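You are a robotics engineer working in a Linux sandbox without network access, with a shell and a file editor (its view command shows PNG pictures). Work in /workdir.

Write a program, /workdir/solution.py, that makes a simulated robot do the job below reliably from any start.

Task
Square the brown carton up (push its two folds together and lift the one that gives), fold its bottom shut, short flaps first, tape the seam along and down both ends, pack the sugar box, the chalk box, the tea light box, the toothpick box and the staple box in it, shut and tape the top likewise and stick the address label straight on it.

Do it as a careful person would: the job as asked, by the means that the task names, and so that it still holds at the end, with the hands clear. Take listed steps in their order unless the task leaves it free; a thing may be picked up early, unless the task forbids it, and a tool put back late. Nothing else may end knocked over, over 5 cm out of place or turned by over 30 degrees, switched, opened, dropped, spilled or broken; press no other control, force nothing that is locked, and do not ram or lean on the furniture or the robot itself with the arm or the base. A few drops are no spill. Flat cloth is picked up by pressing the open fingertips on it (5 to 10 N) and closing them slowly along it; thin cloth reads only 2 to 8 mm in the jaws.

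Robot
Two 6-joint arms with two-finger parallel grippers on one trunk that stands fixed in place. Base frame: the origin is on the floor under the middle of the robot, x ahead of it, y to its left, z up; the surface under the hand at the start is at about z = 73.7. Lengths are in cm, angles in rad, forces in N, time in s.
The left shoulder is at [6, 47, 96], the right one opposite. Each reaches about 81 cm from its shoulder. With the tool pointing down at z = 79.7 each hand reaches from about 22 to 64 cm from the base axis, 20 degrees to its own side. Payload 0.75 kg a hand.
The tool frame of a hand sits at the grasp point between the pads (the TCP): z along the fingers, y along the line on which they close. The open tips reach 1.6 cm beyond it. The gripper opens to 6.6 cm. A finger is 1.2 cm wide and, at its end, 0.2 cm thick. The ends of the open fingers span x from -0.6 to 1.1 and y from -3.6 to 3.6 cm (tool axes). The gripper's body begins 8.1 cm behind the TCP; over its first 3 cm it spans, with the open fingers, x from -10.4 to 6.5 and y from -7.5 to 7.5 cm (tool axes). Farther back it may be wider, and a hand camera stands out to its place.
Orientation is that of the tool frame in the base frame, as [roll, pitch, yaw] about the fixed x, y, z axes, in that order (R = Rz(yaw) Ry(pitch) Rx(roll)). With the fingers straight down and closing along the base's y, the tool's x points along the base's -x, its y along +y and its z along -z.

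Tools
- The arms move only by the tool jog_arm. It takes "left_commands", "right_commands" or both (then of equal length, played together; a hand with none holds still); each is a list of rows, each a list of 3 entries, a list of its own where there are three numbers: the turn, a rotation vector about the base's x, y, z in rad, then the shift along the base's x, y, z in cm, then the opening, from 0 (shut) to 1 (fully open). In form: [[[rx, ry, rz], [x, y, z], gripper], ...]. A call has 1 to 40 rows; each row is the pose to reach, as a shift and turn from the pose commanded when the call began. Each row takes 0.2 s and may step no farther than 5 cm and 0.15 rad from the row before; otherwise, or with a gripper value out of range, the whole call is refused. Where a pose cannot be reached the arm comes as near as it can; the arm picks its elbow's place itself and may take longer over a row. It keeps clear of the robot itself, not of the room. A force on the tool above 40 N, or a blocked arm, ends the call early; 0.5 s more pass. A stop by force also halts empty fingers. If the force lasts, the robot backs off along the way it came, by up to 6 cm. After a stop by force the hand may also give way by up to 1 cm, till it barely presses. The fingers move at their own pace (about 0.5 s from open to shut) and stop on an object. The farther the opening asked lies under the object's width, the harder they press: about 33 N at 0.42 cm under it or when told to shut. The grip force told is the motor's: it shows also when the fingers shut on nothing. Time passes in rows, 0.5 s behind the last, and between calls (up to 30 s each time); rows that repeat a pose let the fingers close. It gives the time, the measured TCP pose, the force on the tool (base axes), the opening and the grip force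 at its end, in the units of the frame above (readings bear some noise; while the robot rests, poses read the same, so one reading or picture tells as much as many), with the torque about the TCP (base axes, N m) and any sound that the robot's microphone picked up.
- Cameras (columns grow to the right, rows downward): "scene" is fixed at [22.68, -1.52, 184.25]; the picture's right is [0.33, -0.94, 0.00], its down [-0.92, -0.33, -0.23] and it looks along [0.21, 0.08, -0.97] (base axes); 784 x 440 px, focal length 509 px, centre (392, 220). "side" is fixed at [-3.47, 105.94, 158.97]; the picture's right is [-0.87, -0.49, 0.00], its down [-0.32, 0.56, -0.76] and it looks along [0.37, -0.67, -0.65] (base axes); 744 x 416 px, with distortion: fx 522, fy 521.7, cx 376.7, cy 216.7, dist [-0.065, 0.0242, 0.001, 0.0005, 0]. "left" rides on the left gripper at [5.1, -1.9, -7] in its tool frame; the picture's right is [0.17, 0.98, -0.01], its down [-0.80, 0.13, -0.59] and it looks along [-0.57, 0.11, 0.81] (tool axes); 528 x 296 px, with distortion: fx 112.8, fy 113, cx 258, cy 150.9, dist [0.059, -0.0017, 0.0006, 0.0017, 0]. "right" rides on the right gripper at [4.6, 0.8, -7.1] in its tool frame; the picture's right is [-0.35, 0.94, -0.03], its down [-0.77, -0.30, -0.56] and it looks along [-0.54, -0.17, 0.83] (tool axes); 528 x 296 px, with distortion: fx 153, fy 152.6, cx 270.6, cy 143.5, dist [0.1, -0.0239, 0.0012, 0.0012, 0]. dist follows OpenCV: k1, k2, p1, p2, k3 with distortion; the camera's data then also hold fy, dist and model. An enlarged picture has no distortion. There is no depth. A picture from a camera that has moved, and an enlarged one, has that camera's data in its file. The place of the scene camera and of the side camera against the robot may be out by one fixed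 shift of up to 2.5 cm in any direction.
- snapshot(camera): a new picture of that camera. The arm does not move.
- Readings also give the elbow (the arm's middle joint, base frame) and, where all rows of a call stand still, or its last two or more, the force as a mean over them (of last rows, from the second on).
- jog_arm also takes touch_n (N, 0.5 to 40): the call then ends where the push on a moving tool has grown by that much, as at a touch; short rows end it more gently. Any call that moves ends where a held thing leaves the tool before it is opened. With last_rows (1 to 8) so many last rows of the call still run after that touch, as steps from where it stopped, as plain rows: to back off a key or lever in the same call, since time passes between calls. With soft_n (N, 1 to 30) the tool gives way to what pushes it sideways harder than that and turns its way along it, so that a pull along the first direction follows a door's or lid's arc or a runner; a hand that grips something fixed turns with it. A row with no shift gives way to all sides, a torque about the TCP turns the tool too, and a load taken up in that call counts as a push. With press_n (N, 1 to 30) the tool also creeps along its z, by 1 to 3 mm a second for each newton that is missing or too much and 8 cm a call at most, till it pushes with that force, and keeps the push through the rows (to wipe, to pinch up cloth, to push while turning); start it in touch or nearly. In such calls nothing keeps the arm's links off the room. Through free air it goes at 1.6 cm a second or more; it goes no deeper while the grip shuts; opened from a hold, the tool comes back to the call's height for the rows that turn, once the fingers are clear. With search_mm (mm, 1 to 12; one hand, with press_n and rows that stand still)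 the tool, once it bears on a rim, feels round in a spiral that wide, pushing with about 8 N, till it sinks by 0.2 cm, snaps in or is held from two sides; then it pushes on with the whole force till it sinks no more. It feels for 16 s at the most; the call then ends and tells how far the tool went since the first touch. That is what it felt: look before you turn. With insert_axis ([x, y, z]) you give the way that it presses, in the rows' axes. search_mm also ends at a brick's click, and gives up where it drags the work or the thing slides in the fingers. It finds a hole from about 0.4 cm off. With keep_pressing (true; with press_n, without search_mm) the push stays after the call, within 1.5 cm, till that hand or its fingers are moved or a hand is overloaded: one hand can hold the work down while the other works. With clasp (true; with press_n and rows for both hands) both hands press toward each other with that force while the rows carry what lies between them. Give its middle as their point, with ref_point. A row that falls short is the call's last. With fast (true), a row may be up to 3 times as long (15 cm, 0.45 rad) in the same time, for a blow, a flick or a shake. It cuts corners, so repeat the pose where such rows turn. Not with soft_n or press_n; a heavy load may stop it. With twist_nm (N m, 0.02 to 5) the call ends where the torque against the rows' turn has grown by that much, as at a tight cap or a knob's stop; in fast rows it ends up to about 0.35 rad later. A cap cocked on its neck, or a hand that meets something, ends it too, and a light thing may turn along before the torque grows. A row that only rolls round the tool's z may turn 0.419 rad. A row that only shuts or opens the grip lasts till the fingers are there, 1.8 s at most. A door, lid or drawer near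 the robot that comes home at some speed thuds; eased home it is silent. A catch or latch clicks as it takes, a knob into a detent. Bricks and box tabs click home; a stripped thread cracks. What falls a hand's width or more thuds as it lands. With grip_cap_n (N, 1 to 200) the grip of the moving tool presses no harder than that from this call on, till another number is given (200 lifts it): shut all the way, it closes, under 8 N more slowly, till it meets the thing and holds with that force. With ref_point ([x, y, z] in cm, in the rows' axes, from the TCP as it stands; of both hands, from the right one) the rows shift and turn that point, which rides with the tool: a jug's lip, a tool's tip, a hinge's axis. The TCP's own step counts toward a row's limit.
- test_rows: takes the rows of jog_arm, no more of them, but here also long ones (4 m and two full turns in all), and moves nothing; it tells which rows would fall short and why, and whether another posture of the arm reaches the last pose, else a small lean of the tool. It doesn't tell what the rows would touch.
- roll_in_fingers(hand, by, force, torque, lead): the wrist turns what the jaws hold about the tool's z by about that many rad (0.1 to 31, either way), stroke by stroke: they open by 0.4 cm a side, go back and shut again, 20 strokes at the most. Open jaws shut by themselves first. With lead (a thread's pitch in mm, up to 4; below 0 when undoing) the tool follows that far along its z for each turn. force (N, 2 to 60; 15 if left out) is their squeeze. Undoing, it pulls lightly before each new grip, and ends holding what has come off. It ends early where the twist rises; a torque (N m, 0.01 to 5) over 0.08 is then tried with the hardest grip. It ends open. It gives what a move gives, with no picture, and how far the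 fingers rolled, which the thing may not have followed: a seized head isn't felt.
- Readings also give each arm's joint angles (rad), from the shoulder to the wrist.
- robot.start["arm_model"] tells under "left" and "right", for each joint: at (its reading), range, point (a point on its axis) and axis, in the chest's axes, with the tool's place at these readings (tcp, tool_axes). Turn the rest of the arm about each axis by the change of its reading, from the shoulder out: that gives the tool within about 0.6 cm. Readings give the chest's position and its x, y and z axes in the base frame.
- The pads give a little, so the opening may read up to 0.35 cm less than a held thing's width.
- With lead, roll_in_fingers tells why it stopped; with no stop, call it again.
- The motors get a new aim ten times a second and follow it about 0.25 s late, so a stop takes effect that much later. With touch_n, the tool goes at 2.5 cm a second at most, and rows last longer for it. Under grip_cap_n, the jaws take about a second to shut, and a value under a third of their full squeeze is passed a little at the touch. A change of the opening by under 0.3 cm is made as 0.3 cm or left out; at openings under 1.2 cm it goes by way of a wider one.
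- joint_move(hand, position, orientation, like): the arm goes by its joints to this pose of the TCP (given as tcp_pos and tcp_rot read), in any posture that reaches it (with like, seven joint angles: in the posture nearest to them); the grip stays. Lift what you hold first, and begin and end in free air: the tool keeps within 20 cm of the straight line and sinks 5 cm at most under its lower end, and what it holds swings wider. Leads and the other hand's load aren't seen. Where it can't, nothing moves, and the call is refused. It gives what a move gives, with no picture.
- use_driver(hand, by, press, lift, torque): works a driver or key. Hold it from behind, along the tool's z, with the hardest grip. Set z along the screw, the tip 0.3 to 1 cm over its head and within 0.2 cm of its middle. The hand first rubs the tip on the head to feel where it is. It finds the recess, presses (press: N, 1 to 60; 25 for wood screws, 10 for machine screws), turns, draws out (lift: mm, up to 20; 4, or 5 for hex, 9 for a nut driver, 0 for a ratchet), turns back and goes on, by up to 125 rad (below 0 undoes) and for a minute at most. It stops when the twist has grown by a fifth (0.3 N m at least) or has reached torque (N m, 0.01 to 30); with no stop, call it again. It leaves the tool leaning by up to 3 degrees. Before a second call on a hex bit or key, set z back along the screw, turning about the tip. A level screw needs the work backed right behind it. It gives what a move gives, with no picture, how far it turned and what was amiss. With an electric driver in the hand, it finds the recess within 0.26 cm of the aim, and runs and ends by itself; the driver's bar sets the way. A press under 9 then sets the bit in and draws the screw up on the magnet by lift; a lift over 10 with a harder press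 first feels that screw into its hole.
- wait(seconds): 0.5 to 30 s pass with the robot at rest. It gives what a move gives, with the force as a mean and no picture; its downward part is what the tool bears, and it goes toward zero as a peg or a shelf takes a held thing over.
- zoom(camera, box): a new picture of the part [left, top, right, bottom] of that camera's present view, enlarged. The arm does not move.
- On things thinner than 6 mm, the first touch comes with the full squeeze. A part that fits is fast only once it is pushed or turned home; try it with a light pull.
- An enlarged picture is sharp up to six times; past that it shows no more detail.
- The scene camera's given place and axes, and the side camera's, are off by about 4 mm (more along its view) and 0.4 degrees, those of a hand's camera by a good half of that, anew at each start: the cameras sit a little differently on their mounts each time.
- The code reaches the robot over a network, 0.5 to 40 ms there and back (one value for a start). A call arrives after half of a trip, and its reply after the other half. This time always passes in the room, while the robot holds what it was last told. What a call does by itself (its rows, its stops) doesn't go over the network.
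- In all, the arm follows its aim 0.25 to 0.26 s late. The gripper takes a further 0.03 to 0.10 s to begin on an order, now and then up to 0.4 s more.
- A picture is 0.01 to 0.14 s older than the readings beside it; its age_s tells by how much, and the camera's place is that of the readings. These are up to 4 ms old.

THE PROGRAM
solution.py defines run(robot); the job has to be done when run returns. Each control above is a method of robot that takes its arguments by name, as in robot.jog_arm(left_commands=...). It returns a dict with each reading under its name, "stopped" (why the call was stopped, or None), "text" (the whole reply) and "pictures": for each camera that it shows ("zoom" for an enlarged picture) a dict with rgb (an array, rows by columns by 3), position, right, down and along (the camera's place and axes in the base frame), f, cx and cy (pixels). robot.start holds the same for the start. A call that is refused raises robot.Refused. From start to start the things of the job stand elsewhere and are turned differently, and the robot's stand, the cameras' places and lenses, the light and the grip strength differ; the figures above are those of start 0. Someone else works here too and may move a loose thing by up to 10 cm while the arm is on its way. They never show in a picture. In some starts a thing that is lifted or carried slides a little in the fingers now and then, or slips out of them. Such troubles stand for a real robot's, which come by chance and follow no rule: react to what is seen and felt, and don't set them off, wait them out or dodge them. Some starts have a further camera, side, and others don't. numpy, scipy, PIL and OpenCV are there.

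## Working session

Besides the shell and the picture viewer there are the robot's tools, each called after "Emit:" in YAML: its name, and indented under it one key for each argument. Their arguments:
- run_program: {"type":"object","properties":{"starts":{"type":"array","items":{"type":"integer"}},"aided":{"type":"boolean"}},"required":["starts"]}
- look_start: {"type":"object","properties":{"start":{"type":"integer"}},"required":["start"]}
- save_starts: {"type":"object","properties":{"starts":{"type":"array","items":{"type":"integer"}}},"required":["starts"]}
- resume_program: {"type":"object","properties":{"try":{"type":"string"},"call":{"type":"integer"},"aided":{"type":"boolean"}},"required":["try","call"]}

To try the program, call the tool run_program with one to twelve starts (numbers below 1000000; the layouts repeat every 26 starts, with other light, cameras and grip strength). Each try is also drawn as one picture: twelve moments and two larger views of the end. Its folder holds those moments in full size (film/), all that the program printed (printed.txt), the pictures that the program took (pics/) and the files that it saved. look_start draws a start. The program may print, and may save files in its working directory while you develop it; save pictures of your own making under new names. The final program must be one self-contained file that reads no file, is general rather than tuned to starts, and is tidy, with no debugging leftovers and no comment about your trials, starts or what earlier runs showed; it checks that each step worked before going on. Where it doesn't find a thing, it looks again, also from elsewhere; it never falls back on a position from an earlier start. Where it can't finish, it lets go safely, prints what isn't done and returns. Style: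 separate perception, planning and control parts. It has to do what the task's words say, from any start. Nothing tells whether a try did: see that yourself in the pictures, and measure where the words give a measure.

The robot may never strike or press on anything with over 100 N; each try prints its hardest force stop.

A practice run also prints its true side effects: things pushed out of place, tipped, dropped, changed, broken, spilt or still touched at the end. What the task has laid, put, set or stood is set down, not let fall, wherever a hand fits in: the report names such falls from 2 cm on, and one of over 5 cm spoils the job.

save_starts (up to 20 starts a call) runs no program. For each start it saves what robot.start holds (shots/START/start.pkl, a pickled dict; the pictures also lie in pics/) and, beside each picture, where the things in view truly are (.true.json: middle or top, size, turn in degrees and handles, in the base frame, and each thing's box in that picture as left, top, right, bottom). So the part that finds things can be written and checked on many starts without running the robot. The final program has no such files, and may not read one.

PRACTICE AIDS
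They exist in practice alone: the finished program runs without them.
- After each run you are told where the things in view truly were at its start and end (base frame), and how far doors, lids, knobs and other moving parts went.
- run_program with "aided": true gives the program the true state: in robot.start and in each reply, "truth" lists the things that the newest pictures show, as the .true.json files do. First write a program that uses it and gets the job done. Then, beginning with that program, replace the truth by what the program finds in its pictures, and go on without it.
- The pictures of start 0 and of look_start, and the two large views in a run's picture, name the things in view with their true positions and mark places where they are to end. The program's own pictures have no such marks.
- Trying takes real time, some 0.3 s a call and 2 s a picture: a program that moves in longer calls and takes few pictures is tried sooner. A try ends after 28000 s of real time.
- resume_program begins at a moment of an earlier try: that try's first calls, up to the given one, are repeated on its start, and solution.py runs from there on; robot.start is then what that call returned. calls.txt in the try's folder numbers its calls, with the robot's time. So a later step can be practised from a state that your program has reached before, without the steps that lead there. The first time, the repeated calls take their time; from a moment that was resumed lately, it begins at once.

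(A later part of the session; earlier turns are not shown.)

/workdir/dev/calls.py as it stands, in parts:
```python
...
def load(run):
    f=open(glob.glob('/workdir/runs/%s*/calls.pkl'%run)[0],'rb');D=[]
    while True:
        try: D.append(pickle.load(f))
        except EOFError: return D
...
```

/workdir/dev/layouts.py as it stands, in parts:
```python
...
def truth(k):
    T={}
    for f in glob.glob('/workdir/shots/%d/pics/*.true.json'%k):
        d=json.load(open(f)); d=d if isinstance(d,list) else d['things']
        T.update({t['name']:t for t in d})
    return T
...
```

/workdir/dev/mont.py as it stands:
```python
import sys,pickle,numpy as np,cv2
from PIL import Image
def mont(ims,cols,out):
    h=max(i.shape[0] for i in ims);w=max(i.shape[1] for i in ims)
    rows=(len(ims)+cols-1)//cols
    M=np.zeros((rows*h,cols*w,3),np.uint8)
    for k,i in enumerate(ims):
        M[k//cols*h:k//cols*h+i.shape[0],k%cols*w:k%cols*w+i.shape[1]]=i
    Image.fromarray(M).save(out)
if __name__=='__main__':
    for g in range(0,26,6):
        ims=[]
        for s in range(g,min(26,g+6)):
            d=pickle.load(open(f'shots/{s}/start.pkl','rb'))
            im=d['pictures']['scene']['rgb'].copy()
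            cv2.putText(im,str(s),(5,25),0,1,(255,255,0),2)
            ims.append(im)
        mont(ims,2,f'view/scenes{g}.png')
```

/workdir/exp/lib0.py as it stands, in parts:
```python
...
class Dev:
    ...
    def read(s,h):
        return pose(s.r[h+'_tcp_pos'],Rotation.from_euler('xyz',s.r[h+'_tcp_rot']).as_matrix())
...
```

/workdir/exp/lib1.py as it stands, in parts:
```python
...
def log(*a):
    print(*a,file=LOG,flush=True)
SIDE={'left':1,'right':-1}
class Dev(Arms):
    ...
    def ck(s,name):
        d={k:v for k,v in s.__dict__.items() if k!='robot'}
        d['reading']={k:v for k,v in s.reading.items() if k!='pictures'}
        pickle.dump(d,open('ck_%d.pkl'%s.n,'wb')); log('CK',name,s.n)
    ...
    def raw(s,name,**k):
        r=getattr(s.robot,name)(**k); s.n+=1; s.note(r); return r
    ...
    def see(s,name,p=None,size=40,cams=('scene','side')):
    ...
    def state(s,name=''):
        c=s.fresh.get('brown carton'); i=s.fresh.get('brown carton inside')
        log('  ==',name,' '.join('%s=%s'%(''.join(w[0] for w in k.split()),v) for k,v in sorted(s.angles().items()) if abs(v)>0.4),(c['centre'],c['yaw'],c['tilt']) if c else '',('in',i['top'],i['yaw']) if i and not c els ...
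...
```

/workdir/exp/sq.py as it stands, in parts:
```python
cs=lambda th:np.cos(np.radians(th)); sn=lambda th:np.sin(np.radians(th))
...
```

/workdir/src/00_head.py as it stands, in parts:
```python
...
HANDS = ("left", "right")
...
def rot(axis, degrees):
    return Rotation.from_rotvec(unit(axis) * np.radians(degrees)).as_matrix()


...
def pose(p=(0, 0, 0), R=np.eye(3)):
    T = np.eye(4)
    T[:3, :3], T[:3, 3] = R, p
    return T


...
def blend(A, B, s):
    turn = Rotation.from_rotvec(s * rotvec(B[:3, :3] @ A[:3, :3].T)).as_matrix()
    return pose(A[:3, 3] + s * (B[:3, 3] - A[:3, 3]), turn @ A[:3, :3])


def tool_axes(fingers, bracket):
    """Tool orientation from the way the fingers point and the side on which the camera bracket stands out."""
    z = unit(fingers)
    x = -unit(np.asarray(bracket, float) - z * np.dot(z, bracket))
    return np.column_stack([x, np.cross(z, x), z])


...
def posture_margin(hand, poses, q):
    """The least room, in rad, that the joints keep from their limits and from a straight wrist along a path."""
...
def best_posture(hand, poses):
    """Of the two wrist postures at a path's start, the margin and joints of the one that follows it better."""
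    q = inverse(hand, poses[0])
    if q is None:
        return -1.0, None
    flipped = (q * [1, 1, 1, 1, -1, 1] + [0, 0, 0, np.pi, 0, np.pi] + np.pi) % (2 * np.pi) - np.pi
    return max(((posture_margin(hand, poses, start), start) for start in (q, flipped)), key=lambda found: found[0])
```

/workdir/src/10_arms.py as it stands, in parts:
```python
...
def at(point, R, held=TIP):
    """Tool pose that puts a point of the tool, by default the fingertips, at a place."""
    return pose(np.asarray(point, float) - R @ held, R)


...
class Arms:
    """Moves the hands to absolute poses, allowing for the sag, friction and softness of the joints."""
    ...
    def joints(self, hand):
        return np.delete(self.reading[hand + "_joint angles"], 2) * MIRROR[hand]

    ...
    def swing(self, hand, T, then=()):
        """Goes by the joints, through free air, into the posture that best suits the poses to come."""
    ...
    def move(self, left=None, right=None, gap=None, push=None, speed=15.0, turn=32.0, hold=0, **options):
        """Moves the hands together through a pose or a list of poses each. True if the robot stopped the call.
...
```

```bash
cd /workdir && cat exp/lib1.py exp/sq.py exp/e14.py exp/turn.py exp/e16.py; cat dev/x.sh dev/l.sh dev/v.py; ls runs exp dev
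```

```text
import pickle, os
from PIL import Image
np.set_printoptions(precision=2, suppress=True, linewidth=160)
LOG=open('log.txt','a')
def log(*a):
    print(*a,file=LOG,flush=True)
SIDE={'left':1,'right':-1}
class Dev(Arms):
    def __init__(s,robot,ck=None):
        s.robot=robot; s.n=0; s.truth={}
        if ck:
            import glob
            s.__dict__.update(pickle.load(open(glob.glob('/workdir/runs/%s*/ck_%d.pkl'%ck)[0],'rb')))
        else:
            Arms.__init__(s,robot); s.note(robot.start)
            s.cams={k:{a:b for a,b in v.items() if a!='rgb'}|{'shape':v['rgb'].shape} for k,v in robot.start['pictures'].items()}
            s.t0=dict(s.truth); s.k=0; s.v={}
    def ck(s,name):
        d={k:v for k,v in s.__dict__.items() if k!='robot'}
        d['reading']={k:v for k,v in s.reading.items() if k!='pictures'}
        pickle.dump(d,open('ck_%d.pkl'%s.n,'wb')); log('CK',name,s.n)
    def note(s,r):
        s.fresh={t['name']:t for t in r.get('truth',[])}
        s.truth.update(s.fresh)
    def raw(s,name,**k):
        r=getattr(s.robot,name)(**k); s.n+=1; s.note(r); return r
    def call(s,name,**k):
        r=s.reading=s.raw(name,**k)
        hs=[h for h in HANDS if h+'_commands' in k]
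        pickle.dump(dict(n=s.n,hs=hs,aim=dict(s.aim),sent=dict(s.sent),push=dict(s.push),drag=dict(s.drag),trim=dict(s.trim),r={a:b for a,b in r.items() if a not in('pictures','truth')}),open('calls.pkl','ab'))
        for h in hs:
            log('#%d'%s.n,h[0],s.tip(h).round(1),'e',s.tip(h)-apply(s.aim[h],TIP),'%.1f'%np.degrees(np.linalg.norm(rotvec(s.pose(h)[:3,:3]@s.aim[h][:3,:3].T))),'F',np.round(r[h+'_force']).astype(int),'o',r[h+'_opening'])
        ex=[l for l in r['text'].split('\n') if not l.startswith(('clock','left_','right_','chest','left joints','right joints','stops so far','stopped in'))]
        if ex or r['stopped']: log('   ',(r['stopped'] or '')[:90],ex)
    def see(s,name,p=None,size=40,cams=('scene','side')):
        for c in cams:
            if c not in s.cams: continue
            if p is None or c in HANDS: r=s.raw('snapshot',camera=c); pic=r['pictures'][c]
            else:
                C=s.cams[c]; d=np.asarray(p)-C['position']; z=d@C['along']
                u,v=C['cx']+C['f']*d@C['right']/z,C['cy']+C['f']*d@C['down']/z; h=C['f']*size/z/2
                H,W=C['shape'][:2]
                r=s.raw('zoom',camera=c,box=[int(max(0,u-h)),int(max(0,v-h)),int(min(W,u+h)),int(min(H,v+h))]); pic=r['pictures']['zoom']
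            s.k+=1; im=pic['rgb']
            pickle.dump((pic,{k:v for k,v in s.reading.items() if k!='pictures'},s.fresh),open('v%03d_%s_%s.pkl'%(s.k,name,c),'wb'))
            if p is not None and c not in HANDS: m=(im.shape[1]-520)//2; im=im[:,m:m+520]
            Image.fromarray(im).save('v%03d_%s_%s.png'%(s.k,name,c))
        s.state(name)
    def state(s,name=''):
        c=s.fresh.get('brown carton'); i=s.fresh.get('brown carton inside')
        log('  ==',name,' '.join('%s=%s'%(''.join(w[0] for w in k.split()),v) for k,v in sorted(s.angles().items()) if abs(v)>0.4),(c['centre'],c['yaw'],c['tilt']) if c else '',('in',i['top'],i['yaw']) if i and not c else '')
    def angles(s):
        return {n.replace('brown carton ','').replace(' flap',''):t['now'] for n,t in s.fresh.items() if 'now' in t}
def flat_frame(d):
    i=d.truth['brown carton inside'];a=np.radians(i['yaw']);u=np.array([np.cos(a),np.sin(a),0]);v=np.cross(Z,u)
    c=np.array(i['top'])+4.45*v+7.5*u; c[2]=[t for k,t in d.t0.items() if k.endswith('box')][0]['foot_top_z'][0]
    return pose(c,np.column_stack([v,-u,Z]))
cs=lambda th:np.cos(np.radians(th)); sn=lambda th:np.sin(np.radians(th))
OFF={'left':TIP,'right':TIP+[0,-3.3,0]}
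def ctip(d,h): return apply(d.pose(h),OFF[h])
def waist(d,h,cm):
    S=SHOULDER[h]; a=-SIDE[h]*cm/(d.tip(h)[0]-S[0])
    return pose(S,rz(a))@pose(-S)@d.aim[h]
def touch_folds(d,zr=0.85):
    F=d.v['F']=flat_frame(d); Fy=F[:3,1]
    H=lambda h,y,z:F@at([0 if h=='left' else 1.8,y,z],rot(X,-27 if h=='left' else 15)@tool_axes(-Z,X),OFF[h])
    for h in ('right','left'): d.swing(h,H(h,SIDE[h]*18.9,10))
    d.move(**{h:H(h,SIDE[h]*18.9,0.6) for h in HANDS},gap={'left':0},hold=1)
    z0={}
    for _ in range(8):
        todo=[h for h in HANDS if h not in z0]
        if not todo: break
        d.move(**{h:pose(-0.35*Z)@d.aim[h] for h in todo})
        for h in todo:
            if d.reading[h+'_force'][2]>7: z0[h]=ctip(d,h)[2]
    log('z0',{h:z-F[2,3] for h,z in z0.items()})
    want=z0['right']+zr
    d.move(H('left',18.9,z0['left']-F[2,3]-0.2),H('right',-18.9,want-F[2,3]-0.35),speed=2)
    for _ in range(10):
        e=want-ctip(d,'right')[2]
        if e<0.06: break
        d.shift('right',Z*max(0.1,0.7*e))
    d.drag['right']*=0
    d.go('right',waist(d,'right',2.6),speed=2)
    log('heights',{h:ctip(d,h)[2]-z0[h] for h in HANDS})
    d.v['A']={h:at(ctip(d,h),H(h,0,0)[:3,:3],OFF[h]) for h in HANDS}
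def folds(d,th,be):
    F=d.v['F'];A=d.v['A'];Fy=F[:3,1];o={}
    for h,(y,z) in (('left',(21*cs(be)-21,21*sn(be)-0.15)),('right',(15-15*cs(th-be),15*sn(th-be)-0.52))):
        t=np.clip(3.5*z-3,0,48) if h=='left' else be+np.clip(z-4,0,5)
        o[h]=at(apply(A[h],OFF[h])+Fy*y+Z*z,rot(F[:3,0],-SIDE[h]*t)@A[h][:3,:3],OFF[h])
    return o
def squeeze(d,ths,f,beta,speed=4):
    P=[folds(d,th,beta(th)) for th in ths]; u=unit(apply(P[-1]['right'],OFF['right'])-apply(P[-1]['left'],TIP))
    d.move(**{h:[p[h] for p in P] for h in HANDS},push={'left':u*f,'right':-u*f},speed=speed); d.state('%d'%ths[-1])
def run(robot):
    d=Dev(robot); touch_folds(d); d.ck('touch'); F=d.v['F']
    beta=lambda th:max(0,(th-25)*0.6)
    see=lambda n:d.see(n,apply(F,[0,0,12]),50,('side',))
    squeeze(d,[2],6,beta); squeeze(d,[6],18,beta); squeeze(d,[14,22],18,beta,3); squeeze(d,[30],4,beta)
    if d.truth['brown carton left wall']['now']<10: return
    squeeze(d,[40,50,60],2,beta); see('60')
    squeeze(d,[70,80,90],1,beta); see('90'); d.ck('90')
    squeeze(d,[100,110,120],1,beta); see('120'); d.ck('120')
    squeeze(d,[130,140,150],1,beta); see('150'); d.ck('150')
    beta=lambda th:15+(th-100)*1.2
    squeeze(d,[140,130,120],0.5,beta); see('120')
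    squeeze(d,[110,100],0,beta); see('100')
    d.move(**{h:pose(F[:3,1]*SIDE[h]*6)@d.aim[h] for h in HANDS},speed=3,hold=3); see('free'); d.ck('free')
def hang(d,C0,C1,P0,P1,top,N=7,roll=0):
    G=lambda h,P,out,r=0:at([P[0],SIDE[h]*(10.9+out),P[1]],tool_axes([0,-SIDE[h]*cs(35),-sn(35)],Z)@rz(np.radians(-SIDE[h]*r)),TIP-[0.6,0,0])
    for h in HANDS:
        path=[C0@pose(3*Z)@G(h,P0,5),C0@G(h,P0,0,-roll/2),C1@G(h,(P1[0],top),0,roll/2)]
        m=posture_margin(h,[blend(d.aim[h],path[0],s) for s in np.linspace(0,1,12)]+path,d.joints(h)); log(h,m,best_posture(h,path))
        if m<0.05: d.swing(h,path[0],path[1:])
    d.move(**{h:[C0@pose(3*Z)@G(h,P0,5),C0@G(h,P0,2,-roll/2)] for h in HANDS},gap={h:0 for h in HANDS})
    d.move(**{h:C0@G(h,P0,-0.3,-roll/2) for h in HANDS},speed=4); d.state()
    d.move(push={h:-SIDE[h]*C0[:3,1]*N for h in HANDS}); d.see('clasp',C0[:3,3]+12*Z,50,('side',))
    for s in (0.05,0.1,0.2,0.35,0.6,1):
        d.move(**{h:blend(C0,C1,0.5*s)@G(h,(P0[0],P0[1]+(top-P0[1])*s),-0.3,-roll/2) for h in HANDS},speed=6); d.see('mid',C0[:3,3]+12*Z,40,('scene',))
    d.move(**{h:C1@G(h,(P1[0],top),-0.3,roll/2) for h in HANDS},speed=6,hold=4,push={h:-SIDE[h]*C1[:3,1]*N for h in HANDS}); d.see('up',C0[:3,3]+12*Z,50,('side',))
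    d.move(**{h:C1@G(h,P1,-0.3) for h in HANDS},speed=3); d.state()
    d.move(push={h:np.zeros(3) for h in HANDS})
    d.move(**{h:C1@G(h,P1,4) for h in HANDS},speed=5); d.see('stood',C1[:3,3]+12*Z,50)
def run(robot):
    d=Dev(robot,('021',29)); z=d.v['F'][2,3]
    c=d.truth['brown carton']
    C0=pose(c['centre'][:2]+[z],rot(Z,c['yaw']+90))@pose([0,-0.7,0]); C1=d.v['C']=pose([40,2,z])
    hang(d,C0,C1,(-3.7,7.9),(0,16.35),19.5)
    d.ck('stood')
#!/bin/bash
# x.sh expfile : build a dev solution.py
cd /workdir; cat src/00_head.py src/10_arms.py exp/lib1.py "$@" > solution.py; python3 -m py_compile solution.py
#!/bin/bash
cd /workdir; d=$(ls -d runs/* | tail -1); echo $d; cat $d/log.txt | cut -c1-${1:-260}
#!/usr/bin/env python3
"""v.py [run] pat... : montage of pictures of a run -> view/a.png"""
import sys,glob,os,numpy as np,cv2
from PIL import Image
sys.path.insert(0,os.path.dirname(__file__))
from mont import mont
a=sys.argv[1:]
cols=2;sc=1.0;gam=1.0;out='a'
run=sorted(glob.glob('/workdir/runs/*'))[-1]
pats=[]
for x in a:
    if x.startswith('c='): cols=int(x[2:])
    elif x.startswith('s='): sc=float(x[2:])
    elif x.startswith('g='): gam=float(x[2:])
    elif x.startswith('o='): out=x[2:]
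    elif x.startswith('r='): run=glob.glob('/workdir/runs/%03d_*'%int(x[2:]))[0]
    else: pats.append((run,x))
ims=[]
for run,p in pats:
    fs=sorted(glob.glob(run+'/'+p+'.png'))+sorted(glob.glob(run+'/'+p+'.jpg')) or sorted(glob.glob(run+'/pics/'+p+'*.png'))
    for f in fs:
        im=np.array(Image.open(f).convert('RGB'))
        if gam!=1: im=(255*(im/255.)**gam).astype(np.uint8)
        if sc!=1: im=cv2.resize(im,None,fx=sc,fy=sc,interpolation=cv2.INTER_AREA if sc<1 else cv2.INTER_CUBIC)
        im=np.ascontiguousarray(im)
        cv2.putText(im,os.path.basename(f)[:-4],(3,14),0,0.45,(255,255,0),1)
        ims.append(im)
mont(ims,min(cols,len(ims)),'/workdir/view/%s.png'%out)
print(run,len(ims))
dev:
calls.py
fitf.py
fith.py
fitj.py
fitk.py
grid.py
l.sh
layouts.py
mont.py
ov.py
v.py
x.sh

exp:
e1.py
e10.py
e11.py
e12.py
e13.py
e14.py
e15.py
e16.py
e2.py
e3.py
e4.py
e5.py
e6.py
e7.py
e8.py
e9.py
lib0.py
lib1.py
sq.py
turn.py

runs:
003_start0
004_start0
005_start0
006_start8
007_start8
008_start8
009_start8
010_start8
011_start8
012_start8
013_start8
014_start3
014_start8
015_start0
015_start8
016_start8
017_start8
018_start8
019_start8
020_start8
021_start8
022_start8
023_start8
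024_start8
```

```bash
cd /workdir && ls runs/021_start8 | head -40; python3 dev/v.py r=21 'v*free*' r=22 'v*side*' c=3 s=0.7 g=0.7; tail -32 runs/022_start8/log.txt | cut -c1-200; cat exp/e15.py
```

```text
calls.pkl
calls.txt
ck_11.pkl
ck_19.pkl
ck_21.pkl
ck_23.pkl
ck_29.pkl
film
film.png
log.txt
pics
printed.txt
solution.py
v001_60_side.pkl
v001_60_side.png
v002_90_side.pkl
v002_90_side.png
v003_120_side.pkl
v003_120_side.png
v004_150_side.pkl
v004_150_side.png
v005_120_side.pkl
v005_120_side.png
v006_100_side.pkl
v006_100_side.png
v007_free_side.pkl
v007_free_side.png
/workdir/runs/022_start8 5
left -0.6019765644114758 (np.float64(0.1277149086558398), array([ 0.12,  0.51,  2.09,  1.79, -1.7 ,  1.04]))
right -1.312615225924859 (np.float64(0.4265473188898663), array([ 0.77,  0.49,  2.12, -0.73, -1.16, -1.23]))
#32 l [38.2 27.9 85.7] e [0.04 0.02 0.1 ] 0.1 F [-3  0  2] o 3.51
#32 r [34.2  0.2 85.5] e [-0.03 -0.17 -0.06] 0.3 F [-1 -1  3] o 3.51
#33 l [37.8 25.1 85.5] e [ 0.08  0.17 -0.13] 0.2 F [ 3  0 -2] o 3.51
#33 r [34.7  3.3 85.5] e [ 0.02 -0.03 -0.09] 0.1 F [-3 -4  2] o 3.51
  ==  bw=93.1 lw=86.9 ([36.2, 14.2, 73.4], -98.0, 0) 
#34 l [37.3 24.4 85.3] e [-0.42 -0.51 -0.27] 1.1 F [ 3  2 -3] o 3.48
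#34 r [34.3  3.6 85.5] e [-0.4   0.31 -0.09] 0.3 F [-1 -4  1] o 3.51
  == clasp bw=92.7 lw=87.3 ([36.1, 14.4, 73.4], -99.0, 0) 
#36 l [41.1 18.8 92.3] e [-0.56 -0.61 -0.04] 1.3 F [ 0  2 -4] o 3.51
#36 r [39.4 -1.9 92.4] e [-0.49  0.45  0.11] 0.8 F [ 0 -1 -4] o 3.51
  == mid bw=94.5 lw=85.5 ([41.6, 8.6, 79.8], -94.0, 11) 
#38 l [44.  12.2 87.4] e [-0.52 -0.66  0.01] 1.1 F [-3  3  2] o 3.51
#38 r [43.8 -8.2 87.4] e [-0.72  0.75  0.06] 1.1 F [-4 -2  2] o 3.51
  ==  bw=99.4 lw=80.6 ([42.9, 2.4, 75.0], -89.0, 7) 
#39 l [44.1 12.2 86.2] e [-0.39 -0.74  0.33] 1.1 F [-3  3  4] o 3.51
#39 r [44.1 -8.4 85.8] e [-0.45  0.55 -0.04] 1.0 F [-4 -4  1] o 3.51
  == down bw=97.6 lw=82.4 ([42.5, 2.6, 74.0], -89.0, 3) 
#41 l [44.5 12.6 86. ] e [-0.01 -0.29  0.13] 0.4 F [-2  0  2] o 3.51
#41 r [44.6 -8.9 85.8] e [ 0.07  0.04 -0.01] 0.2 F [-2 -1  1] o 3.51
#42 l [44.6 17.  85.9] e [0.13 0.1  0.09] 0.3 F [ 4 -1 -5] o 3.51
#42 r [ 44.6 -13.1  85.8] e [ 0.07 -0.17 -0.01] 0.1 F [ 4  1 -4] o 3.51
  == stood bw=97.1 lw=82.9 ([42.6, 3.4, 73.4], -88.0, 0) 
CK stood 44
def run(robot):
    d=Dev(robot)
    C=d.cams['scene']
    for k,(h,gap) in enumerate((('left',6.6),('right',0))):
        p=np.array([42,SIDE[h]*22,100.]); v=unit(C['position']-p)
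        z=unit(np.cross(np.cross(v,[0.2,-SIDE[h],0]),v))
        d.swing(h,pose(p+8*z,tool_axes(z,v))); d.go(h,gap=gap,hold=3)
        d.see('top',p,30,('scene',))
        d.go(h,pose(p+8*z,tool_axes(z,SIDE[h]*np.cross(v,z))))
        d.see('side',p,30,('scene',))
```

View /workdir/view/a.png

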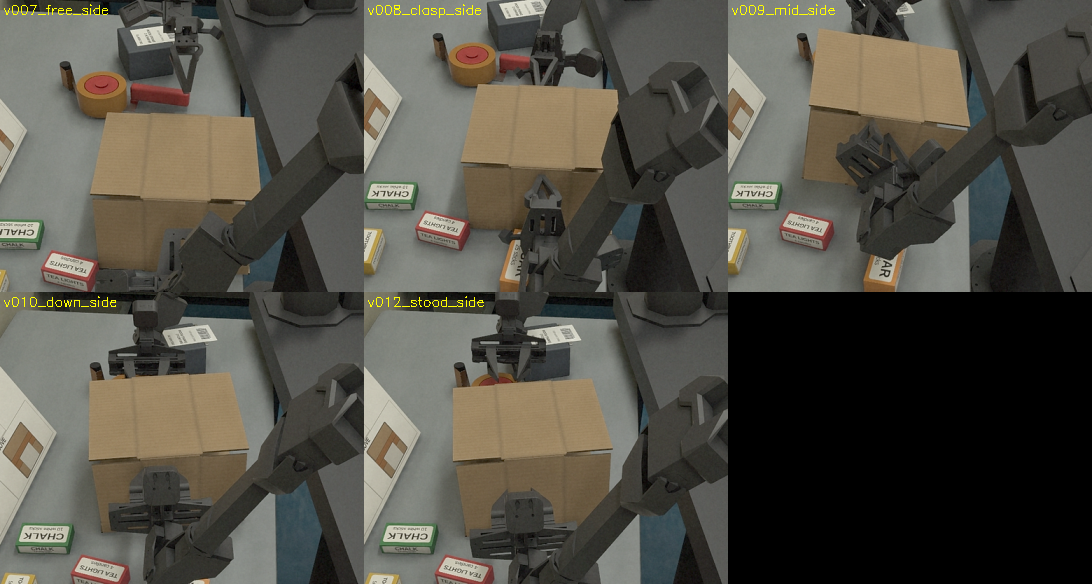

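```bash
cd /workdir && cat > exp/turn.py <<'E'
def flap_grip(h,pitch,splay=0,back=0,x=3):
    s=SIDE[h]; R=tool_axes([-sn(pitch),0,-cs(pitch)],X)
    return pose([0,s*10.5,4.65],rot(X,-s*splay))@at(np.array([x,s*0.2,4.8])-back*R[:,2],R)
def reach(d,h,path):
    m=posture_margin(h,[blend(d.aim[h],path[0],s) for s in np.linspace(0,1,12)]+path,d.joints(h)); log(h,'margin',m,best_posture(h,path))
    if m<0.05: d.swing(h,path[0],path[1:])
def stand(d,C0,C1,foot=12.65,pitch=38,splay=15):
    K=lambda ph,up:blend(C0,C1,ph/90)@pose([0,0,7.9*cs(ph)+foot*sn(ph)+up],rot(Y,ph-90))
    turn={h:[K(ph,2)@flap_grip(h,pitch,splay*ph/90) for ph in range(0,91,15)] for h in HANDS}
    d.move(**{h:pose(10*Z)@d.aim[h] for h in HANDS})
    pre={h:K(0,0)@flap_grip(h,pitch,0,7) for h in HANDS}
    out={h:pose(C0[:3,1]*SIDE[h]*10+8*Z)@pre[h] for h in HANDS}
    for h in HANDS: reach(d,h,[out[h],pre[h]]+turn[h])
    d.move(**{h:[out[h],pre[h]] for h in HANDS},gap={h:4.5 for h in HANDS}); d.see('pre',C0[:3,3]+10*Z,50,('side','left'))
    d.move(**{h:K(0,0)@flap_grip(h,pitch) for h in HANDS},speed=6); d.state()
    d.move(gap={h:0 for h in HANDS},hold=4); d.see('pinch',C0[:3,3]+10*Z,50,('side',))
    d.move(**{h:turn[h][:4] for h in HANDS},speed=8); d.see('mid',C0[:3,3]+14*Z,50,('side',))
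    d.move(**{h:turn[h][4:] for h in HANDS},speed=8); d.see('up',C1[:3,3]+14*Z,50,('side',))
    d.move(**{h:K(90,0)@flap_grip(h,pitch,splay) for h in HANDS},speed=3); d.state()
    d.move(gap={h:3 for h in HANDS},hold=3)
    d.move(**{h:K(90,0)@flap_grip(h,pitch,splay,8) for h in HANDS},speed=6); d.see('stood',C1[:3,3]+14*Z,50,('side',))
E
cat > exp/e17.py <<'E'
def run(robot):
    d=Dev(robot,('021',29)); z=d.v['F'][2,3]
    c=d.truth['brown carton']
    C0=pose(c['centre'][:2]+[z],rot(Z,c['yaw']+90))@pose([0,-1.0,0]); C1=d.v['C']=pose([36,0,z])
    stand(d,C0,C1)
    d.ck('stood')
E
dev/x.sh exp/sq.py exp/turn.py exp/e17.py
```

```text
(no output)
```

Emit:
resume_program:
  try: "021_start8"
  call: 29
  aided: true

```text
start 8: the program crashed; ended at 58 s after 13 calls; force stops 0; side effects: branch carton left bottom is still touched; branch carton right bottom is still touched; picture: runs/025_start8/film.png
truly, at the start (base frame, cm): brown carton middle [35.6, 12.9, 73.4], turned -95.0 degrees; sugar box middle [36.2, 35.0, 75.0], turned 71.0 degrees; brown carton inside top [31.1, 13.2, 81.0], turned -95.0 degrees; chalk box middle [64.1, 14.6, 74.3], turned -6.0 degrees; tea light box middle [54.4, 24.1, 74.9], turned -22.0 degrees; toothpick box middle [67.4, 27.3, 74.9], turned 80.0 degrees; staple box middle [48.9, 48.4, 74.5], turned 83.0 degrees; address label middle [35.0, -40.8, 80.7], turned -79.0 degrees; brown carton back bottom flap middle [25.5, -1.4, 74.3], turned to 0.0 degrees (shut 90.0, open 0.0); brown carton back wall middle [34.4, -2.1, 74.3], turned to 178.0 degrees (shut 90.0, open 0.0); brown carton front bottom flap middle [26.7, 13.6, 73.4], turned to 0.0 degrees (shut 90.0, open 0.0); brown carton back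 top flap middle [43.3, -2.8, 74.3], turned to 0.0 degrees (shut 90.0, open 0.0); brown carton left bottom flap middle [27.3, 16.5, 74.0], turned to 0.0 degrees (shut 90.0, open 0.0); brown carton left wall middle [35.8, 15.9, 74.0], turned to 2.0 degrees (shut 90.0, open 0.0); brown carton front top flap middle [44.4, 12.2, 73.4], turned to 0.0 degrees (shut 90.0, open 0.0); brown carton left top flap middle [44.3, 15.2, 74.0], turned to 0.0 degrees (shut 90.0, open 0.0)
truly, at the end (base frame, cm): brown carton middle [29.1, -0.5, 85.8], turned -89.0 degrees; sugar box middle [36.2, 35.0, 75.0], turned 71.0 degrees; brown carton inside top [36.7, -0.4, 90.3], turned -89.0 degrees; chalk box middle [64.1, 14.6, 74.3], turned -6.0 degrees; tea light box middle [54.4, 24.1, 74.9], turned -22.0 degrees; toothpick box middle [67.4, 27.3, 74.9], turned 80.0 degrees; staple box middle [48.9, 48.4, 74.5], turned 83.0 degrees; address label middle [35.0, -40.8, 80.7], turned -79.0 degrees; brown carton right bottom flap middle [37.0, -11.3, 94.3], turned to -2.4 degrees (shut 90.0, open 0.0); brown carton left bottom flap middle [36.5, 10.6, 94.3], turned to -5.2 degrees (shut 90.0, open 0.0); brown carton right wall middle [37.0, -11.1, 85.8], turned to 89.2 degrees (shut 90.0, open 0.0); brown carton left wall middle [36.5, 10.2, 85.8], turned to 89.2 degrees (shut 90.0, open 0.0); brown carton back bottom flap middle [44.4, -0.4, 94.7], turned to 0.1 degrees (shut 90.0, open 0.0); brown carton front bottom flap middle [29.1, -0.5, 94.7], turned to 0.2 degrees (shut 90.0, open 0.0); brown carton back wall middle [44.4, -0.4, 85.8], turned to 90.8 degrees (shut 90.0, open 0.0); brown carton right top flap middle [37.0, -11.1, 77.3], turned to -0.0 degrees (shut 90.0, open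 0.0)
truly, parts that move: brown carton back bottom flap turns from 90 (shut) to 0 (open) degrees: 0 at the start, 0 to 0.1 on the way, 0.1 at the end; brown carton back wall turns from 90 (shut) to 0 (open) degrees: 178 at the start, 90.8 to 178 on the way, 90.8 at the end; brown carton front bottom flap turns from 90 (shut) to 0 (open) degrees: 0 at the start, 0 to 0.2 on the way, 0.2 at the end; brown carton back top flap turns from 90 (shut) to 0 (open) degrees: 0 at the start, 0 to 0.1 on the way, 0.1 at the end; brown carton left bottom flap turns from 90 (shut) to 0 (open) degrees: 0 at the start, -16.4 to 0 on the way, -5.2 at the end; brown carton left wall turns from 90 (shut) to 0 (open) degrees: 2 at the start, 2 to 89.2 on the way, 89.2 at the end; brown carton front top flap turns from 90 (shut) to 0 (open) degrees: 0 at the start, 0 to 0 on the way, 0 at the end; brown carton left top flap turns from 90 (shut) to 0 (open) degrees: 0 at the start, 0 to 0 on the way, 0 at the end
Traceback (most recent call last):
  File "solution.py", line 394, in run
    stand(d,C0,C1)
    ~~~~~^^^^^^^^^
  File "solution.py", line 389, in stand
    d.move(**{h:K(90,0)@flap_grip(h,pitch,splay,8) for h in HANDS},speed=6); d.see('stood',C1[:3,3]+14*Z,50,('side',))
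    ~~~~~~^^^^^^^^^^^^^^^^^^^^^^^^^^^^^^^^^^^^^^^^^^^^^^^^^^^^^^^^^^^^^^^^^
  File "solution.py", line 229, in move
    return self.play(plans, options)
           ~~~~~~~~~^^^^^^^^^^^^^^^^
  File "solution.py", line 236, in play
    poses = self.commands(hand, path, pushes)
  File "solution.py", line 200, in commands
    raise Halt(f"the {hand} hand cannot reach {T[:3, 3].round()}")
<run_path>.Halt: the left hand cannot reach [ 43.  13. 100.]
```

```bash
cd /workdir && dev/l.sh 200; python3 dev/v.py c=3 s=0.7 g=0.7 'v*'
```

```text
runs/025_start8
#30 l [37.1 29.7 88.6] e [0.15 0.11 0.1 ] 0.2 F [ 0 -1 -3] o 0.0
#30 r [ 32.7  -1.1 100.5] e [ 0.08 -0.14  0.11] 0.3 F [ 1  0 -4] o 6.6
left margin 0.1933673188909859 (np.float64(0.1933673188909859), array([-1.41, -0.88,  2.78,  0.98,  1.14, -1.67]))
right margin 0.1933673188909859 (np.float64(0.1933673188909859), array([ 1.67,  0.38,  1.59, -0.88,  1.5 ,  2.03]))
#31 l [22.7 26.1 88.4] e [0.02 0.29 0.02] 0.1 F [0 3 2] o 4.5
#31 r [19.8  4.6 88.6] e [0.01 0.04 0.21] 0.3 F [ 1 -7  0] o 4.5
  == pre bw=95.7 lw=84.3 rw=84.3 ([36.2, 14.1, 73.4], -98.0, 0) 
#34 l [28.1 25.1 84.2] e [-0.06  0.11  0.07] 0.3 F [-2  2  2] o 4.5
#34 r [25.1  3.8 83.9] e [-0.16  0.01 -0.15] 0.3 F [0 1 2] o 4.5
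  ==  bw=96.1 lw=83.9 rw=83.9 ([36.7, 13.8, 73.4], -96.0, 0) 
#35 l [28.  24.6 84.2] e [-0.24 -0.46  0.08] 1.5 F [-1  0  0] o 0.26
#35 r [25.   4.1 84. ] e [-0.19  0.29 -0.14] 0.9 F [1 4 1] o 0.34
  == pinch bw=91.0 lb=-4.6 lw=89.0 rb=-3.1 rw=89.0 ([36.6, 13.3, 73.4], -96.0, 0) 
#37 l [32.4 18.2 98.4] e [ 0.08  0.04 -0.12] 0.3 F [-2  4 -2] o 0.26
#37 r [30.9 -4.6 98.6] e [ 0.11 -0.18  0.07] 0.8 F [ 0  2 -3] o 0.26
  == mid bw=91.1 lb=-7.2 lw=88.9 rb=-7.0 rw=88.9 ([31.5, 6.5, 84.0], -93.0, 45) 
#39 l [39.  12.  97.1] e [ 0.05  0.11 -0.02] 1.0 F [-8  5 -2] o 0.29
#39 r [ 39.1 -12.1  97. ] e [ 0.13 -0.18 -0.08] 1.5 F [-7 -4 -2] o 0.29
  == up bw=91.6 lb=-13.0 lw=88.4 rb=-14.9 rw=88.4 ([29.1, -0.3, 87.1], -88.0, 89) 
#41 l [39.2 12.  95.7] e [0.18 0.11 0.64] 0.8 F [ 5 -2 14] o 0.26
#41 r [ 39.2 -12.4  95.4] e [ 0.2  -0.47  0.34] 1.1 F [ 5  0 13] o 0.31
  ==  bw=90.8 lb=-16.4 lw=89.2 rb=-14.2 rw=89.2 ([29.1, -0.6, 85.8], -89.0, 90) 
#42 l [39.1 11.9 95.2] e [0.06 0.   0.08] 0.3 F [ 1 -1  3] o 2.99
#42 r [ 39.  -12.1  94.8] e [ 0.03 -0.15 -0.25] 0.5 F [2 2 2] o 3.02
/workdir/runs/025_start8 5
```

View /workdir/view/a.png

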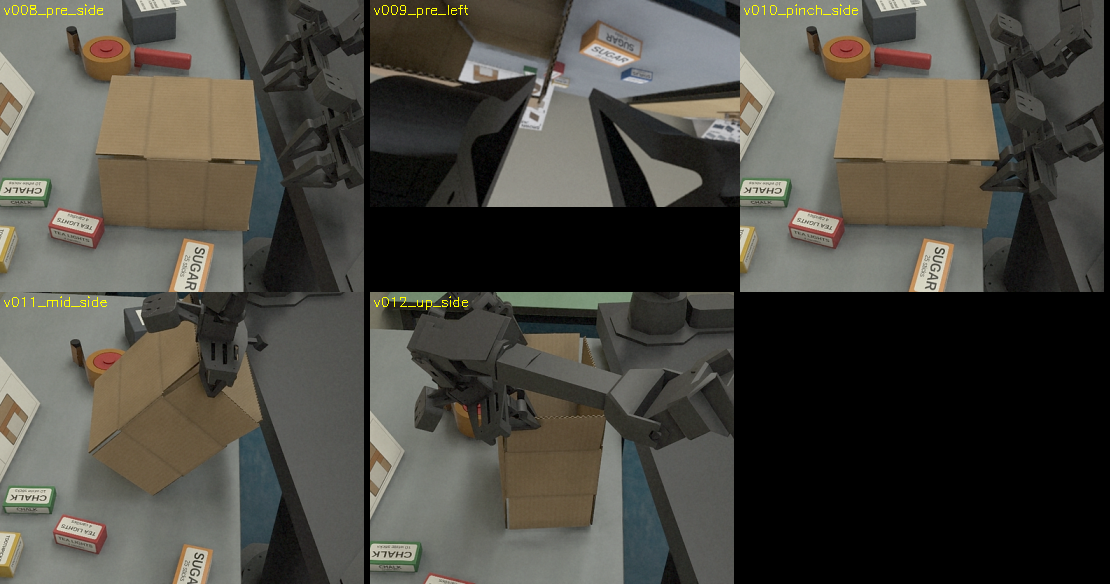

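```bash
cd /workdir && python3 - <<'E'
import re
s=open('exp/lib1.py').read()
s=s.replace("""    def ck(s,name):
        d={k:v for k,v in s.__dict__.items() if k!='robot'}
        d['reading']={k:v for k,v in s.reading.items() if k!='pictures'}
        pickle.dump(d,open('ck_%d.pkl'%s.n,'wb')); log('CK',name,s.n)
""","""    def ck(s,name=None):
        d={k:v for k,v in s.__dict__.items() if k!='robot'}
        d['reading']={k:v for k,v in s.reading.items() if k!='pictures'}
        os.makedirs('ck',exist_ok=True); pickle.dump(d,open('ck/ck_%d.pkl'%s.n,'wb'))
        if name: log('CK',name,s.n)
    def move(s,*a,**k):
        r=Arms.move(s,*a,**k); s.ck(); return r
""")
s=s.replace("glob.glob('/workdir/runs/%s*/ck_%d.pkl'%ck)[0]","glob.glob('/workdir/runs/%s*/**/ck_%d.pkl'%ck,recursive=True)[0]")
s=s.replace("        s.state(name)\n","        s.state(name); s.ck()\n")
s+='''
def run(robot):
    import traceback
    try: main(robot)
    except Exception: log(traceback.format_exc()[-700:])
'''
open('exp/lib1.py','w').write(s)
s=open('exp/turn.py').read()
s=s.replace("d.move(**{h:K(90,0)@flap_grip(h,pitch,splay,8) for h in HANDS},speed=6); d.see('stood',C1[:3,3]+14*Z,50,('side',))","d.move(**{h:[K(90,u)@flap_grip(h,p,0) for u,p in ((1,30),(6,0))] for h in HANDS},speed=6); d.state('stood')")
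s=re.sub(r"; d\.see\([^\n]*","",s)
open('exp/turn.py','w').write(s)
E
cat > exp/e17.py <<'E'
def carton(d):
    c=d.truth['brown carton']; R=rot(Z,c['yaw']+90)
    return pose(c['centre'],R)@pose([7.7,0,0])
def short_push(h,a,r=5.5,off=0.5):
    s=SIDE[h]
    return at([0,s*(10.5-r*sn(a)+off*cs(a)),4.65+r*cs(a)+off*sn(a)],tool_axes([0,-s*sn(30),-cs(30)],s*Y))
def main(robot):
    d=Dev(robot,('021',29)); z=d.v['F'][2,3]
    c=d.truth['brown carton']
    C0=pose(c['centre'][:2]+[z],rot(Z,c['yaw']+90))@pose([0,-1.0,0]); C1=d.v['C']=pose([36,0,z])
    stand(d,C0,C1)
    d.ck('stood'); K=d.v['K']=carton(d); log(K)
    for h in HANDS: reach(d,h,[K@pose(5*Z)@short_push(h,-20),K@short_push(h,90)])
    d.move(**{h:[K@pose(5*Z)@short_push(h,-20),K@short_push(h,-20)] for h in HANDS},gap={h:0 for h in HANDS})
    a0=-20
    for top in (45,90,110,130):
        d.move(**{h:[K@short_push(h,a) for a in np.linspace(a0,top,8)] for h in HANDS},speed=5); d.see('at%d'%top,K[:3,3]+5*Z,40,('side',))
        a0=max(-10,top-85)
        d.move(**{h:[K@short_push(h,a) for a in np.linspace(top,a0,8)] for h in HANDS},speed=5,hold=2); d.state('back'); d.ck('back')
    d.raw('wait',seconds=20); d.state('waited')
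E
dev/x.sh exp/sq.py exp/turn.py exp/e17.py
```

```text
(no output)
```

Emit:
resume_program:
  try: "021_start8"
  call: 29
  aided: true

```text
start 8: the program ran to its end; ended at 113 s after 23 calls; force stops 0; side effects: none; picture: runs/026_start8/film.png
truly, at the start (base frame, cm): brown carton middle [35.6, 12.9, 73.4], turned -95.0 degrees; sugar box middle [36.2, 35.0, 75.0], turned 71.0 degrees; brown carton inside top [31.1, 13.2, 81.0], turned -95.0 degrees; chalk box middle [64.1, 14.6, 74.3], turned -6.0 degrees; tea light box middle [54.4, 24.1, 74.9], turned -22.0 degrees; toothpick box middle [67.4, 27.3, 74.9], turned 80.0 degrees; staple box middle [48.9, 48.4, 74.5], turned 83.0 degrees; address label middle [35.0, -40.8, 80.7], turned -79.0 degrees; brown carton back bottom flap middle [25.5, -1.4, 74.3], turned to 0.0 degrees (shut 90.0, open 0.0); brown carton back wall middle [34.4, -2.1, 74.3], turned to 178.0 degrees (shut 90.0, open 0.0); brown carton front bottom flap middle [26.7, 13.6, 73.4], turned to 0.0 degrees (shut 90.0, open 0.0); brown carton back top flap middle [43.3, -2.8, 74.3], turned to 0.0 degrees (shut 90.0, open 0.0); brown carton left bottom flap middle [27.3, 16.5, 74.0], turned to 0.0 degrees (shut 90.0, open 0.0); brown carton left wall middle [35.8, 15.9, 74.0], turned to 2.0 degrees (shut 90.0, open 0.0); brown carton front top flap middle [44.4, 12.2, 73.4], turned to 0.0 degrees (shut 90.0, open 0.0); brown carton left top flap middle [44.3, 15.2, 74.0], turned to 0.0 degrees (shut 90.0, open 0.0)
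truly, at the end (base frame, cm): brown carton middle [28.8, 0.6, 85.8], turned -89.0 degrees; sugar box middle [36.2, 35.0, 75.0], turned 71.0 degrees; brown carton inside top [36.5, 0.7, 90.3], turned -89.0 degrees; chalk box middle [64.1, 14.6, 74.3], turned -6.0 degrees; tea light box middle [54.4, 24.1, 74.9], turned -22.0 degrees; toothpick box middle [67.4, 27.3, 74.9], turned 80.0 degrees; staple box middle [48.9, 48.4, 74.5], turned 83.0 degrees; address label middle [35.0, -40.8, 80.7], turned -79.0 degrees; brown carton left bottom flap middle [36.3, 8.0, 92.7], turned to 54.7 degrees (shut 90.0, open 0.0); brown carton right bottom flap middle [36.7, -7.2, 92.8], turned to 53.7 degrees (shut 90.0, open 0.0); brown carton left wall middle [36.4, 11.1, 85.8], turned to 87.8 degrees (shut 90.0, open 0.0); brown carton back bottom flap middle [44.1, 0.2, 94.7], turned to 1.3 degrees (shut 90.0, open 0.0); brown carton right wall middle [36.6, -10.3, 85.8], turned to 87.8 degrees (shut 90.0, open 0.0); brown carton front bottom flap middle [28.7, 0.6, 94.7], turned to -1.1 degrees (shut 90.0, open 0.0); brown carton back wall middle [44.2, 0.2, 85.8], turned to 92.2 degrees (shut 90.0, open 0.0); brown carton left top flap middle [36.4, 11.1, 77.3], turned to 0.0 degrees (shut 90.0, open 0.0)
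truly, parts that move: brown carton back bottom flap turns from 90 (shut) to 0 (open) degrees: 0 at the start, 0 to 3.7 on the way, 1.3 at the end; brown carton back wall turns from 90 (shut) to 0 (open) degrees: 178 at the start, 90.8 to 178 on the way, 92.2 at the end; brown carton front bottom flap turns from 90 (shut) to 0 (open) degrees: 0 at the start, -1.1 to 0.1 on the way, -1.1 at the end; brown carton back top flap turns from 90 (shut) to 0 (open) degrees: 0 at the start, 0 to 0.1 on the way, 0.1 at the end; brown carton left bottom flap turns from 90 (shut) to 0 (open) degrees: 0 at the start, -14.1 to 99.9 on the way, 54.7 at the end; brown carton left wall turns from 90 (shut) to 0 (open) degrees: 2 at the start, 2 to 89.1 on the way, 87.8 at the end; brown carton front top flap turns from 90 (shut) to 0 (open) degrees: 0 at the start, 0 to 0 on the way, 0 at the end; brown carton left top flap turns from 90 (shut) to 0 (open) degrees: 0 at the start, 0 to 0 on the way, 0 at the end
```

```bash
cd /workdir && dev/l.sh 200 | tail -34; python3 dev/v.py c=4 s=0.55 g=0.7 'v*'
```

```text
 [ 0.    0.    0.    1.  ]]
left margin 0.5204962116220608 (np.float64(0.7074715812885458), array([-0.64,  0.09,  1.7 , -0.47,  1.07, -2.06]))
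right margin 0.5204962116220617 (np.float64(0.7364873721407502), array([0.65, 0.13, 1.65, 0.47, 1.09, 2.04]))
#39 l [36.6 13.4 95.4] e [ 0.1   0.08 -0.02] 0.4 F [0 0 2] o 0.0
#39 r [ 37.  -12.4  95.3] e [ 0.03  0.04 -0.13] 0.2 F [0 0 1] o 0.0
#40 l [37.3  8.  94.7] e [0.76 0.62 0.04] 0.7 F [-3  7  1] o 0.0
#40 r [37.9 -7.3 94.8] e [ 1.07 -0.76  0.16] 1.2 F [-3 -8  1] o 0.0
  == at45 bw=92.3 lb=38.6 lw=87.7 rb=36.6 rw=87.7 ([29.1, 0.5, 85.8], -89.0, 90) 
#42 l [36.5 12.5 95.7] e [ 0.01  0.12 -0.07] 0.2 F [ 4 -4 -2] o 0.0
#42 r [ 36.8 -11.5  95.7] e [-0.15 -0.03 -0.08] 0.1 F [5 4 0] o 0.0
  == back bw=92.2 lb=16.6 lw=87.8 rb=15.6 rw=87.8 ([28.4, 0.6, 85.8], -89.0, 90) 
CK back 42
#43 l [36.9  5.5 91.5] e [0.3  0.11 0.54] 0.5 F [1 1 7] o 0.0
#43 r [37.3 -4.8 91.5] e [ 0.51 -0.22  0.58] 1.2 F [3 0 6] o 0.0
  == at90 bw=91.9 lb=81.1 lw=88.1 rb=80.0 rw=88.1 ([28.7, 0.5, 85.8], -90.0, 90) 
#45 l [36.5 11.  95.9] e [-0.06  0.07 -0.03] 0.2 F [ 5 -4  0] o 0.0
#45 r [ 36.8 -10.   95.9] e [-0.04  0.04 -0.12] 0.3 F [ 4  4 -1] o 0.0
  == back bw=92.0 lb=40.6 lw=88.0 rb=40.0 rw=88.0 ([28.5, 0.6, 85.8], -90.0, 90) 
CK back 45
#46 l [37.   5.3 90.1] e [ 0.36 -0.27  1.04] 2.1 F [-1  2 12] o 0.0
#46 r [37.2 -4.5 90.2] e [0.42 0.26 1.13] 1.7 F [ 1  0 10] o 0.0
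  == at110 bb=0.8 bw=92.0 lb=96.8 lw=88.0 rb=95.1 rw=88.0 ([28.9, 0.6, 85.8], -90.0, 90) 
#48 l [36.4  9.3 95.6] e [-0.14  0.19 -0.07] 0.3 F [ 3 -3  0] o 0.0
#48 r [36.7 -8.2 95.5] e [-0.14 -0.03 -0.16] 0.3 F [ 4  4 -2] o 0.0
  == back bw=92.1 lb=49.8 lw=87.9 rb=49.0 rw=87.9 ([28.7, 0.6, 85.8], -89.0, 90) 
CK back 48
#49 l [37.3  5.3 89.8] e [ 0.72 -1.07  2.48] 5.7 F [ 2 -5 20] o 0.0
#49 r [37.5 -4.4 89.8] e [0.7  1.09 2.53] 5.9 F [ 2  4 22] o 0.0
  == at130 bb=3.7 bw=92.2 fb=-1.1 lb=99.9 lw=87.8 rb=98.7 rw=87.8 ([29.4, 0.6, 85.8], -89.0, 90) 
#51 l [36.6  7.5 94.7] e [0.04 0.14 0.01] 0.1 F [ 5 -4 -1] o 0.0
#51 r [36.8 -6.5 94.8] e [-0.03  0.01  0.13] 0.2 F [ 4  4 -2] o 0.0
  == back bb=1.3 bw=92.2 fb=-1.1 lb=54.7 lw=87.8 rb=53.7 rw=87.8 ([28.8, 0.6, 85.8], -89.0, 90) 
CK back 51
  == waited bb=1.3 bw=92.2 fb=-1.1 lb=54.7 lw=87.8 rb=53.7 rw=87.8 ([28.8, 0.6, 85.8], -89.0, 90) 
/workdir/runs/026_start8 4
```

View /workdir/view/a.png

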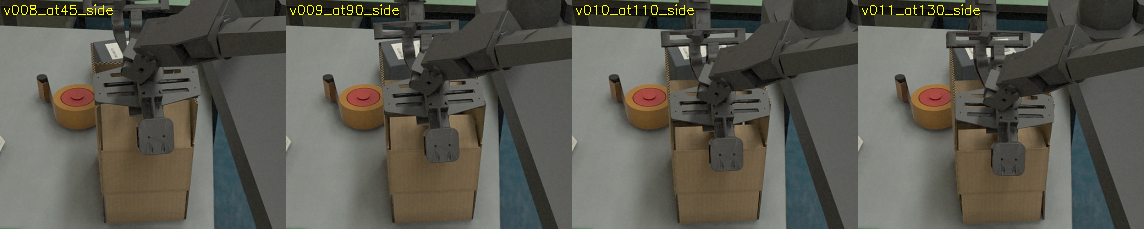

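```bash
cd /workdir; cat exp/e2.py; grep -n -A14 "def gun_pose" exp/lib0.py; ls runs/00[3-9]*/v*.png | xargs -n1 basename | tr '\n' ' '; python3 -c "
import json
for t in json.load(open('/workdir/shots/8/pics/000_scene.true.json')):
    if 'tape' in t['name'] or 'label' in t['name']: print(t)
"; grep CK runs/026_start8/log.txt
```

```text
def run(robot):
    d=Dev(robot)
    d.jm('left',pose([15,75,105],tool_axes(-Z,Y)))
    d.jm('right',pose([30,-30,100],tool_axes(-Z,X)))
    d.see('start',None,30,('right',))
    g=d.truth['red tape gun']; log(g); d.v['g']=g
    hc=np.array(g['handles'][0]); a=np.radians(g['yaw']+4)
    ax=np.array([np.cos(a),np.sin(a),0])
    R=tool_axes(-Z+0.4*ax,ax)
    p=hc+ax*2.5
    d.go('right',at(p+[0,0,6],R),g=0.8)
    d.go('right',at(p+[0,0,0.2],R),v=10)
    d.ck('open')
    d.go('right',g=0,hold=4)
    for k in range(5):
        d.by('right',Z*4.5+ax*(0.5+k*0.7),v=5)
        d.see('up',p+[7,0,12],45,('side',)); log(d.fresh.get('red tape gun'))
    d.call('wait',seconds=5)
    d.see('up',p+[7,0,12],45,('side',)); log(d.fresh.get('red tape gun'))
    d.ck('lifted')
99:def gun_pose(t,R0):
100-    def res(x):
101-        R=Rotation.from_rotvec(x[:3]).as_matrix()@R0; p=x[3:]
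102-        yaw=np.degrees(np.arctan2(R[1,0],R[0,0])); h=np.hypot(R[0,0],R[1,0])
103-        ext=np.abs(R[2])@[30.7,12.5,5.8]
104-        return np.r_[p-t['handles'][0],p+R@GUN_MID-t['centre'],((yaw-t['yaw']+180)%360-180)*0.1*h*(h>0.4),0.1*(np.degrees(np.arccos(R[2,2]))-t['tilt']),0.7*(ext-np.diff(t['foot_top_z'])),x[:3]*0.05]
105-    x=optimize.least_squares(res,np.r_[0,0,0,t['handles'][0]]).x
106-    return pose(x[3:],Rotation.from_rotvec(x[:3]).as_matrix()@R0)
107-def gun_in_hand(d):
108-    T=d.read('right'); R0=(T@d.v['H'])[:3,:3] if 'H' in d.v else np.column_stack([T[:3,2],T[:3,1],-T[:3,0]])
109-    if 'red tape gun' not in d.fresh: log('  no gun truth'); return d.v['H']
110-    G=gun_pose(d.fresh['red tape gun'],R0); d.v['H']=inv(T)@G
111-    log('  gun in hand',d.v['H'][:3,3],'e',d.v['H'][:3,0],'n',d.v['H'][:3,1],'roller',apply(G,ROLLER))
112-    return d.v['H']
113-def gun_at(roller,travel,lean):
v001_above_scene.png v002_above_right.png v003_down_side.png v004_down_right.png v005_shut_side.png v006_shut_right.png v007_up_scene.png v008_up_side.png v009_up_right.png v010_hor_scene.png v011_hor_side.png v012_hor_right.png v013_hang_scene.png v014_hang_side.png v015_hang_right.png v001_start_right.png v002_up_side.png v003_up_side.png v004_up_side.png v005_up_side.png v006_up_side.png v007_up_side.png v008_a_side.png v009_b_side.png v010_t_side.png v011_t_side.png v012_t_side.png v013_t_side.png v014_t_side.png v015_t_side.png v016_t_side.png v017_t_side.png v018_t_side.png v019_t_side.png v020_t_side.png v021_t_side.png v022_t_side.png v023_t_side.png v024_t_side.png v025_t_side.png v026_t_side.png v027_t_side.png v001_down_side.png v002_down_scene.png v003_push_side.png v004_th8_scene.png v005_th16_scene.png v006_th30_scene.png v007_th45_scene.png v008_th60_scene.png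 v009_th75_scene.png v010_th90_scene.png CK stood 38
CK back 42
CK back 45
CK back 48
CK back 51Traceback (most recent call last):
  File "<string>", line 4, in <module>
    if 'tape' in t['name'] or 'label' in t['name']: print(t)
                 ~^^^^^^^^
TypeError: string indices must be integers, not 'str'
```

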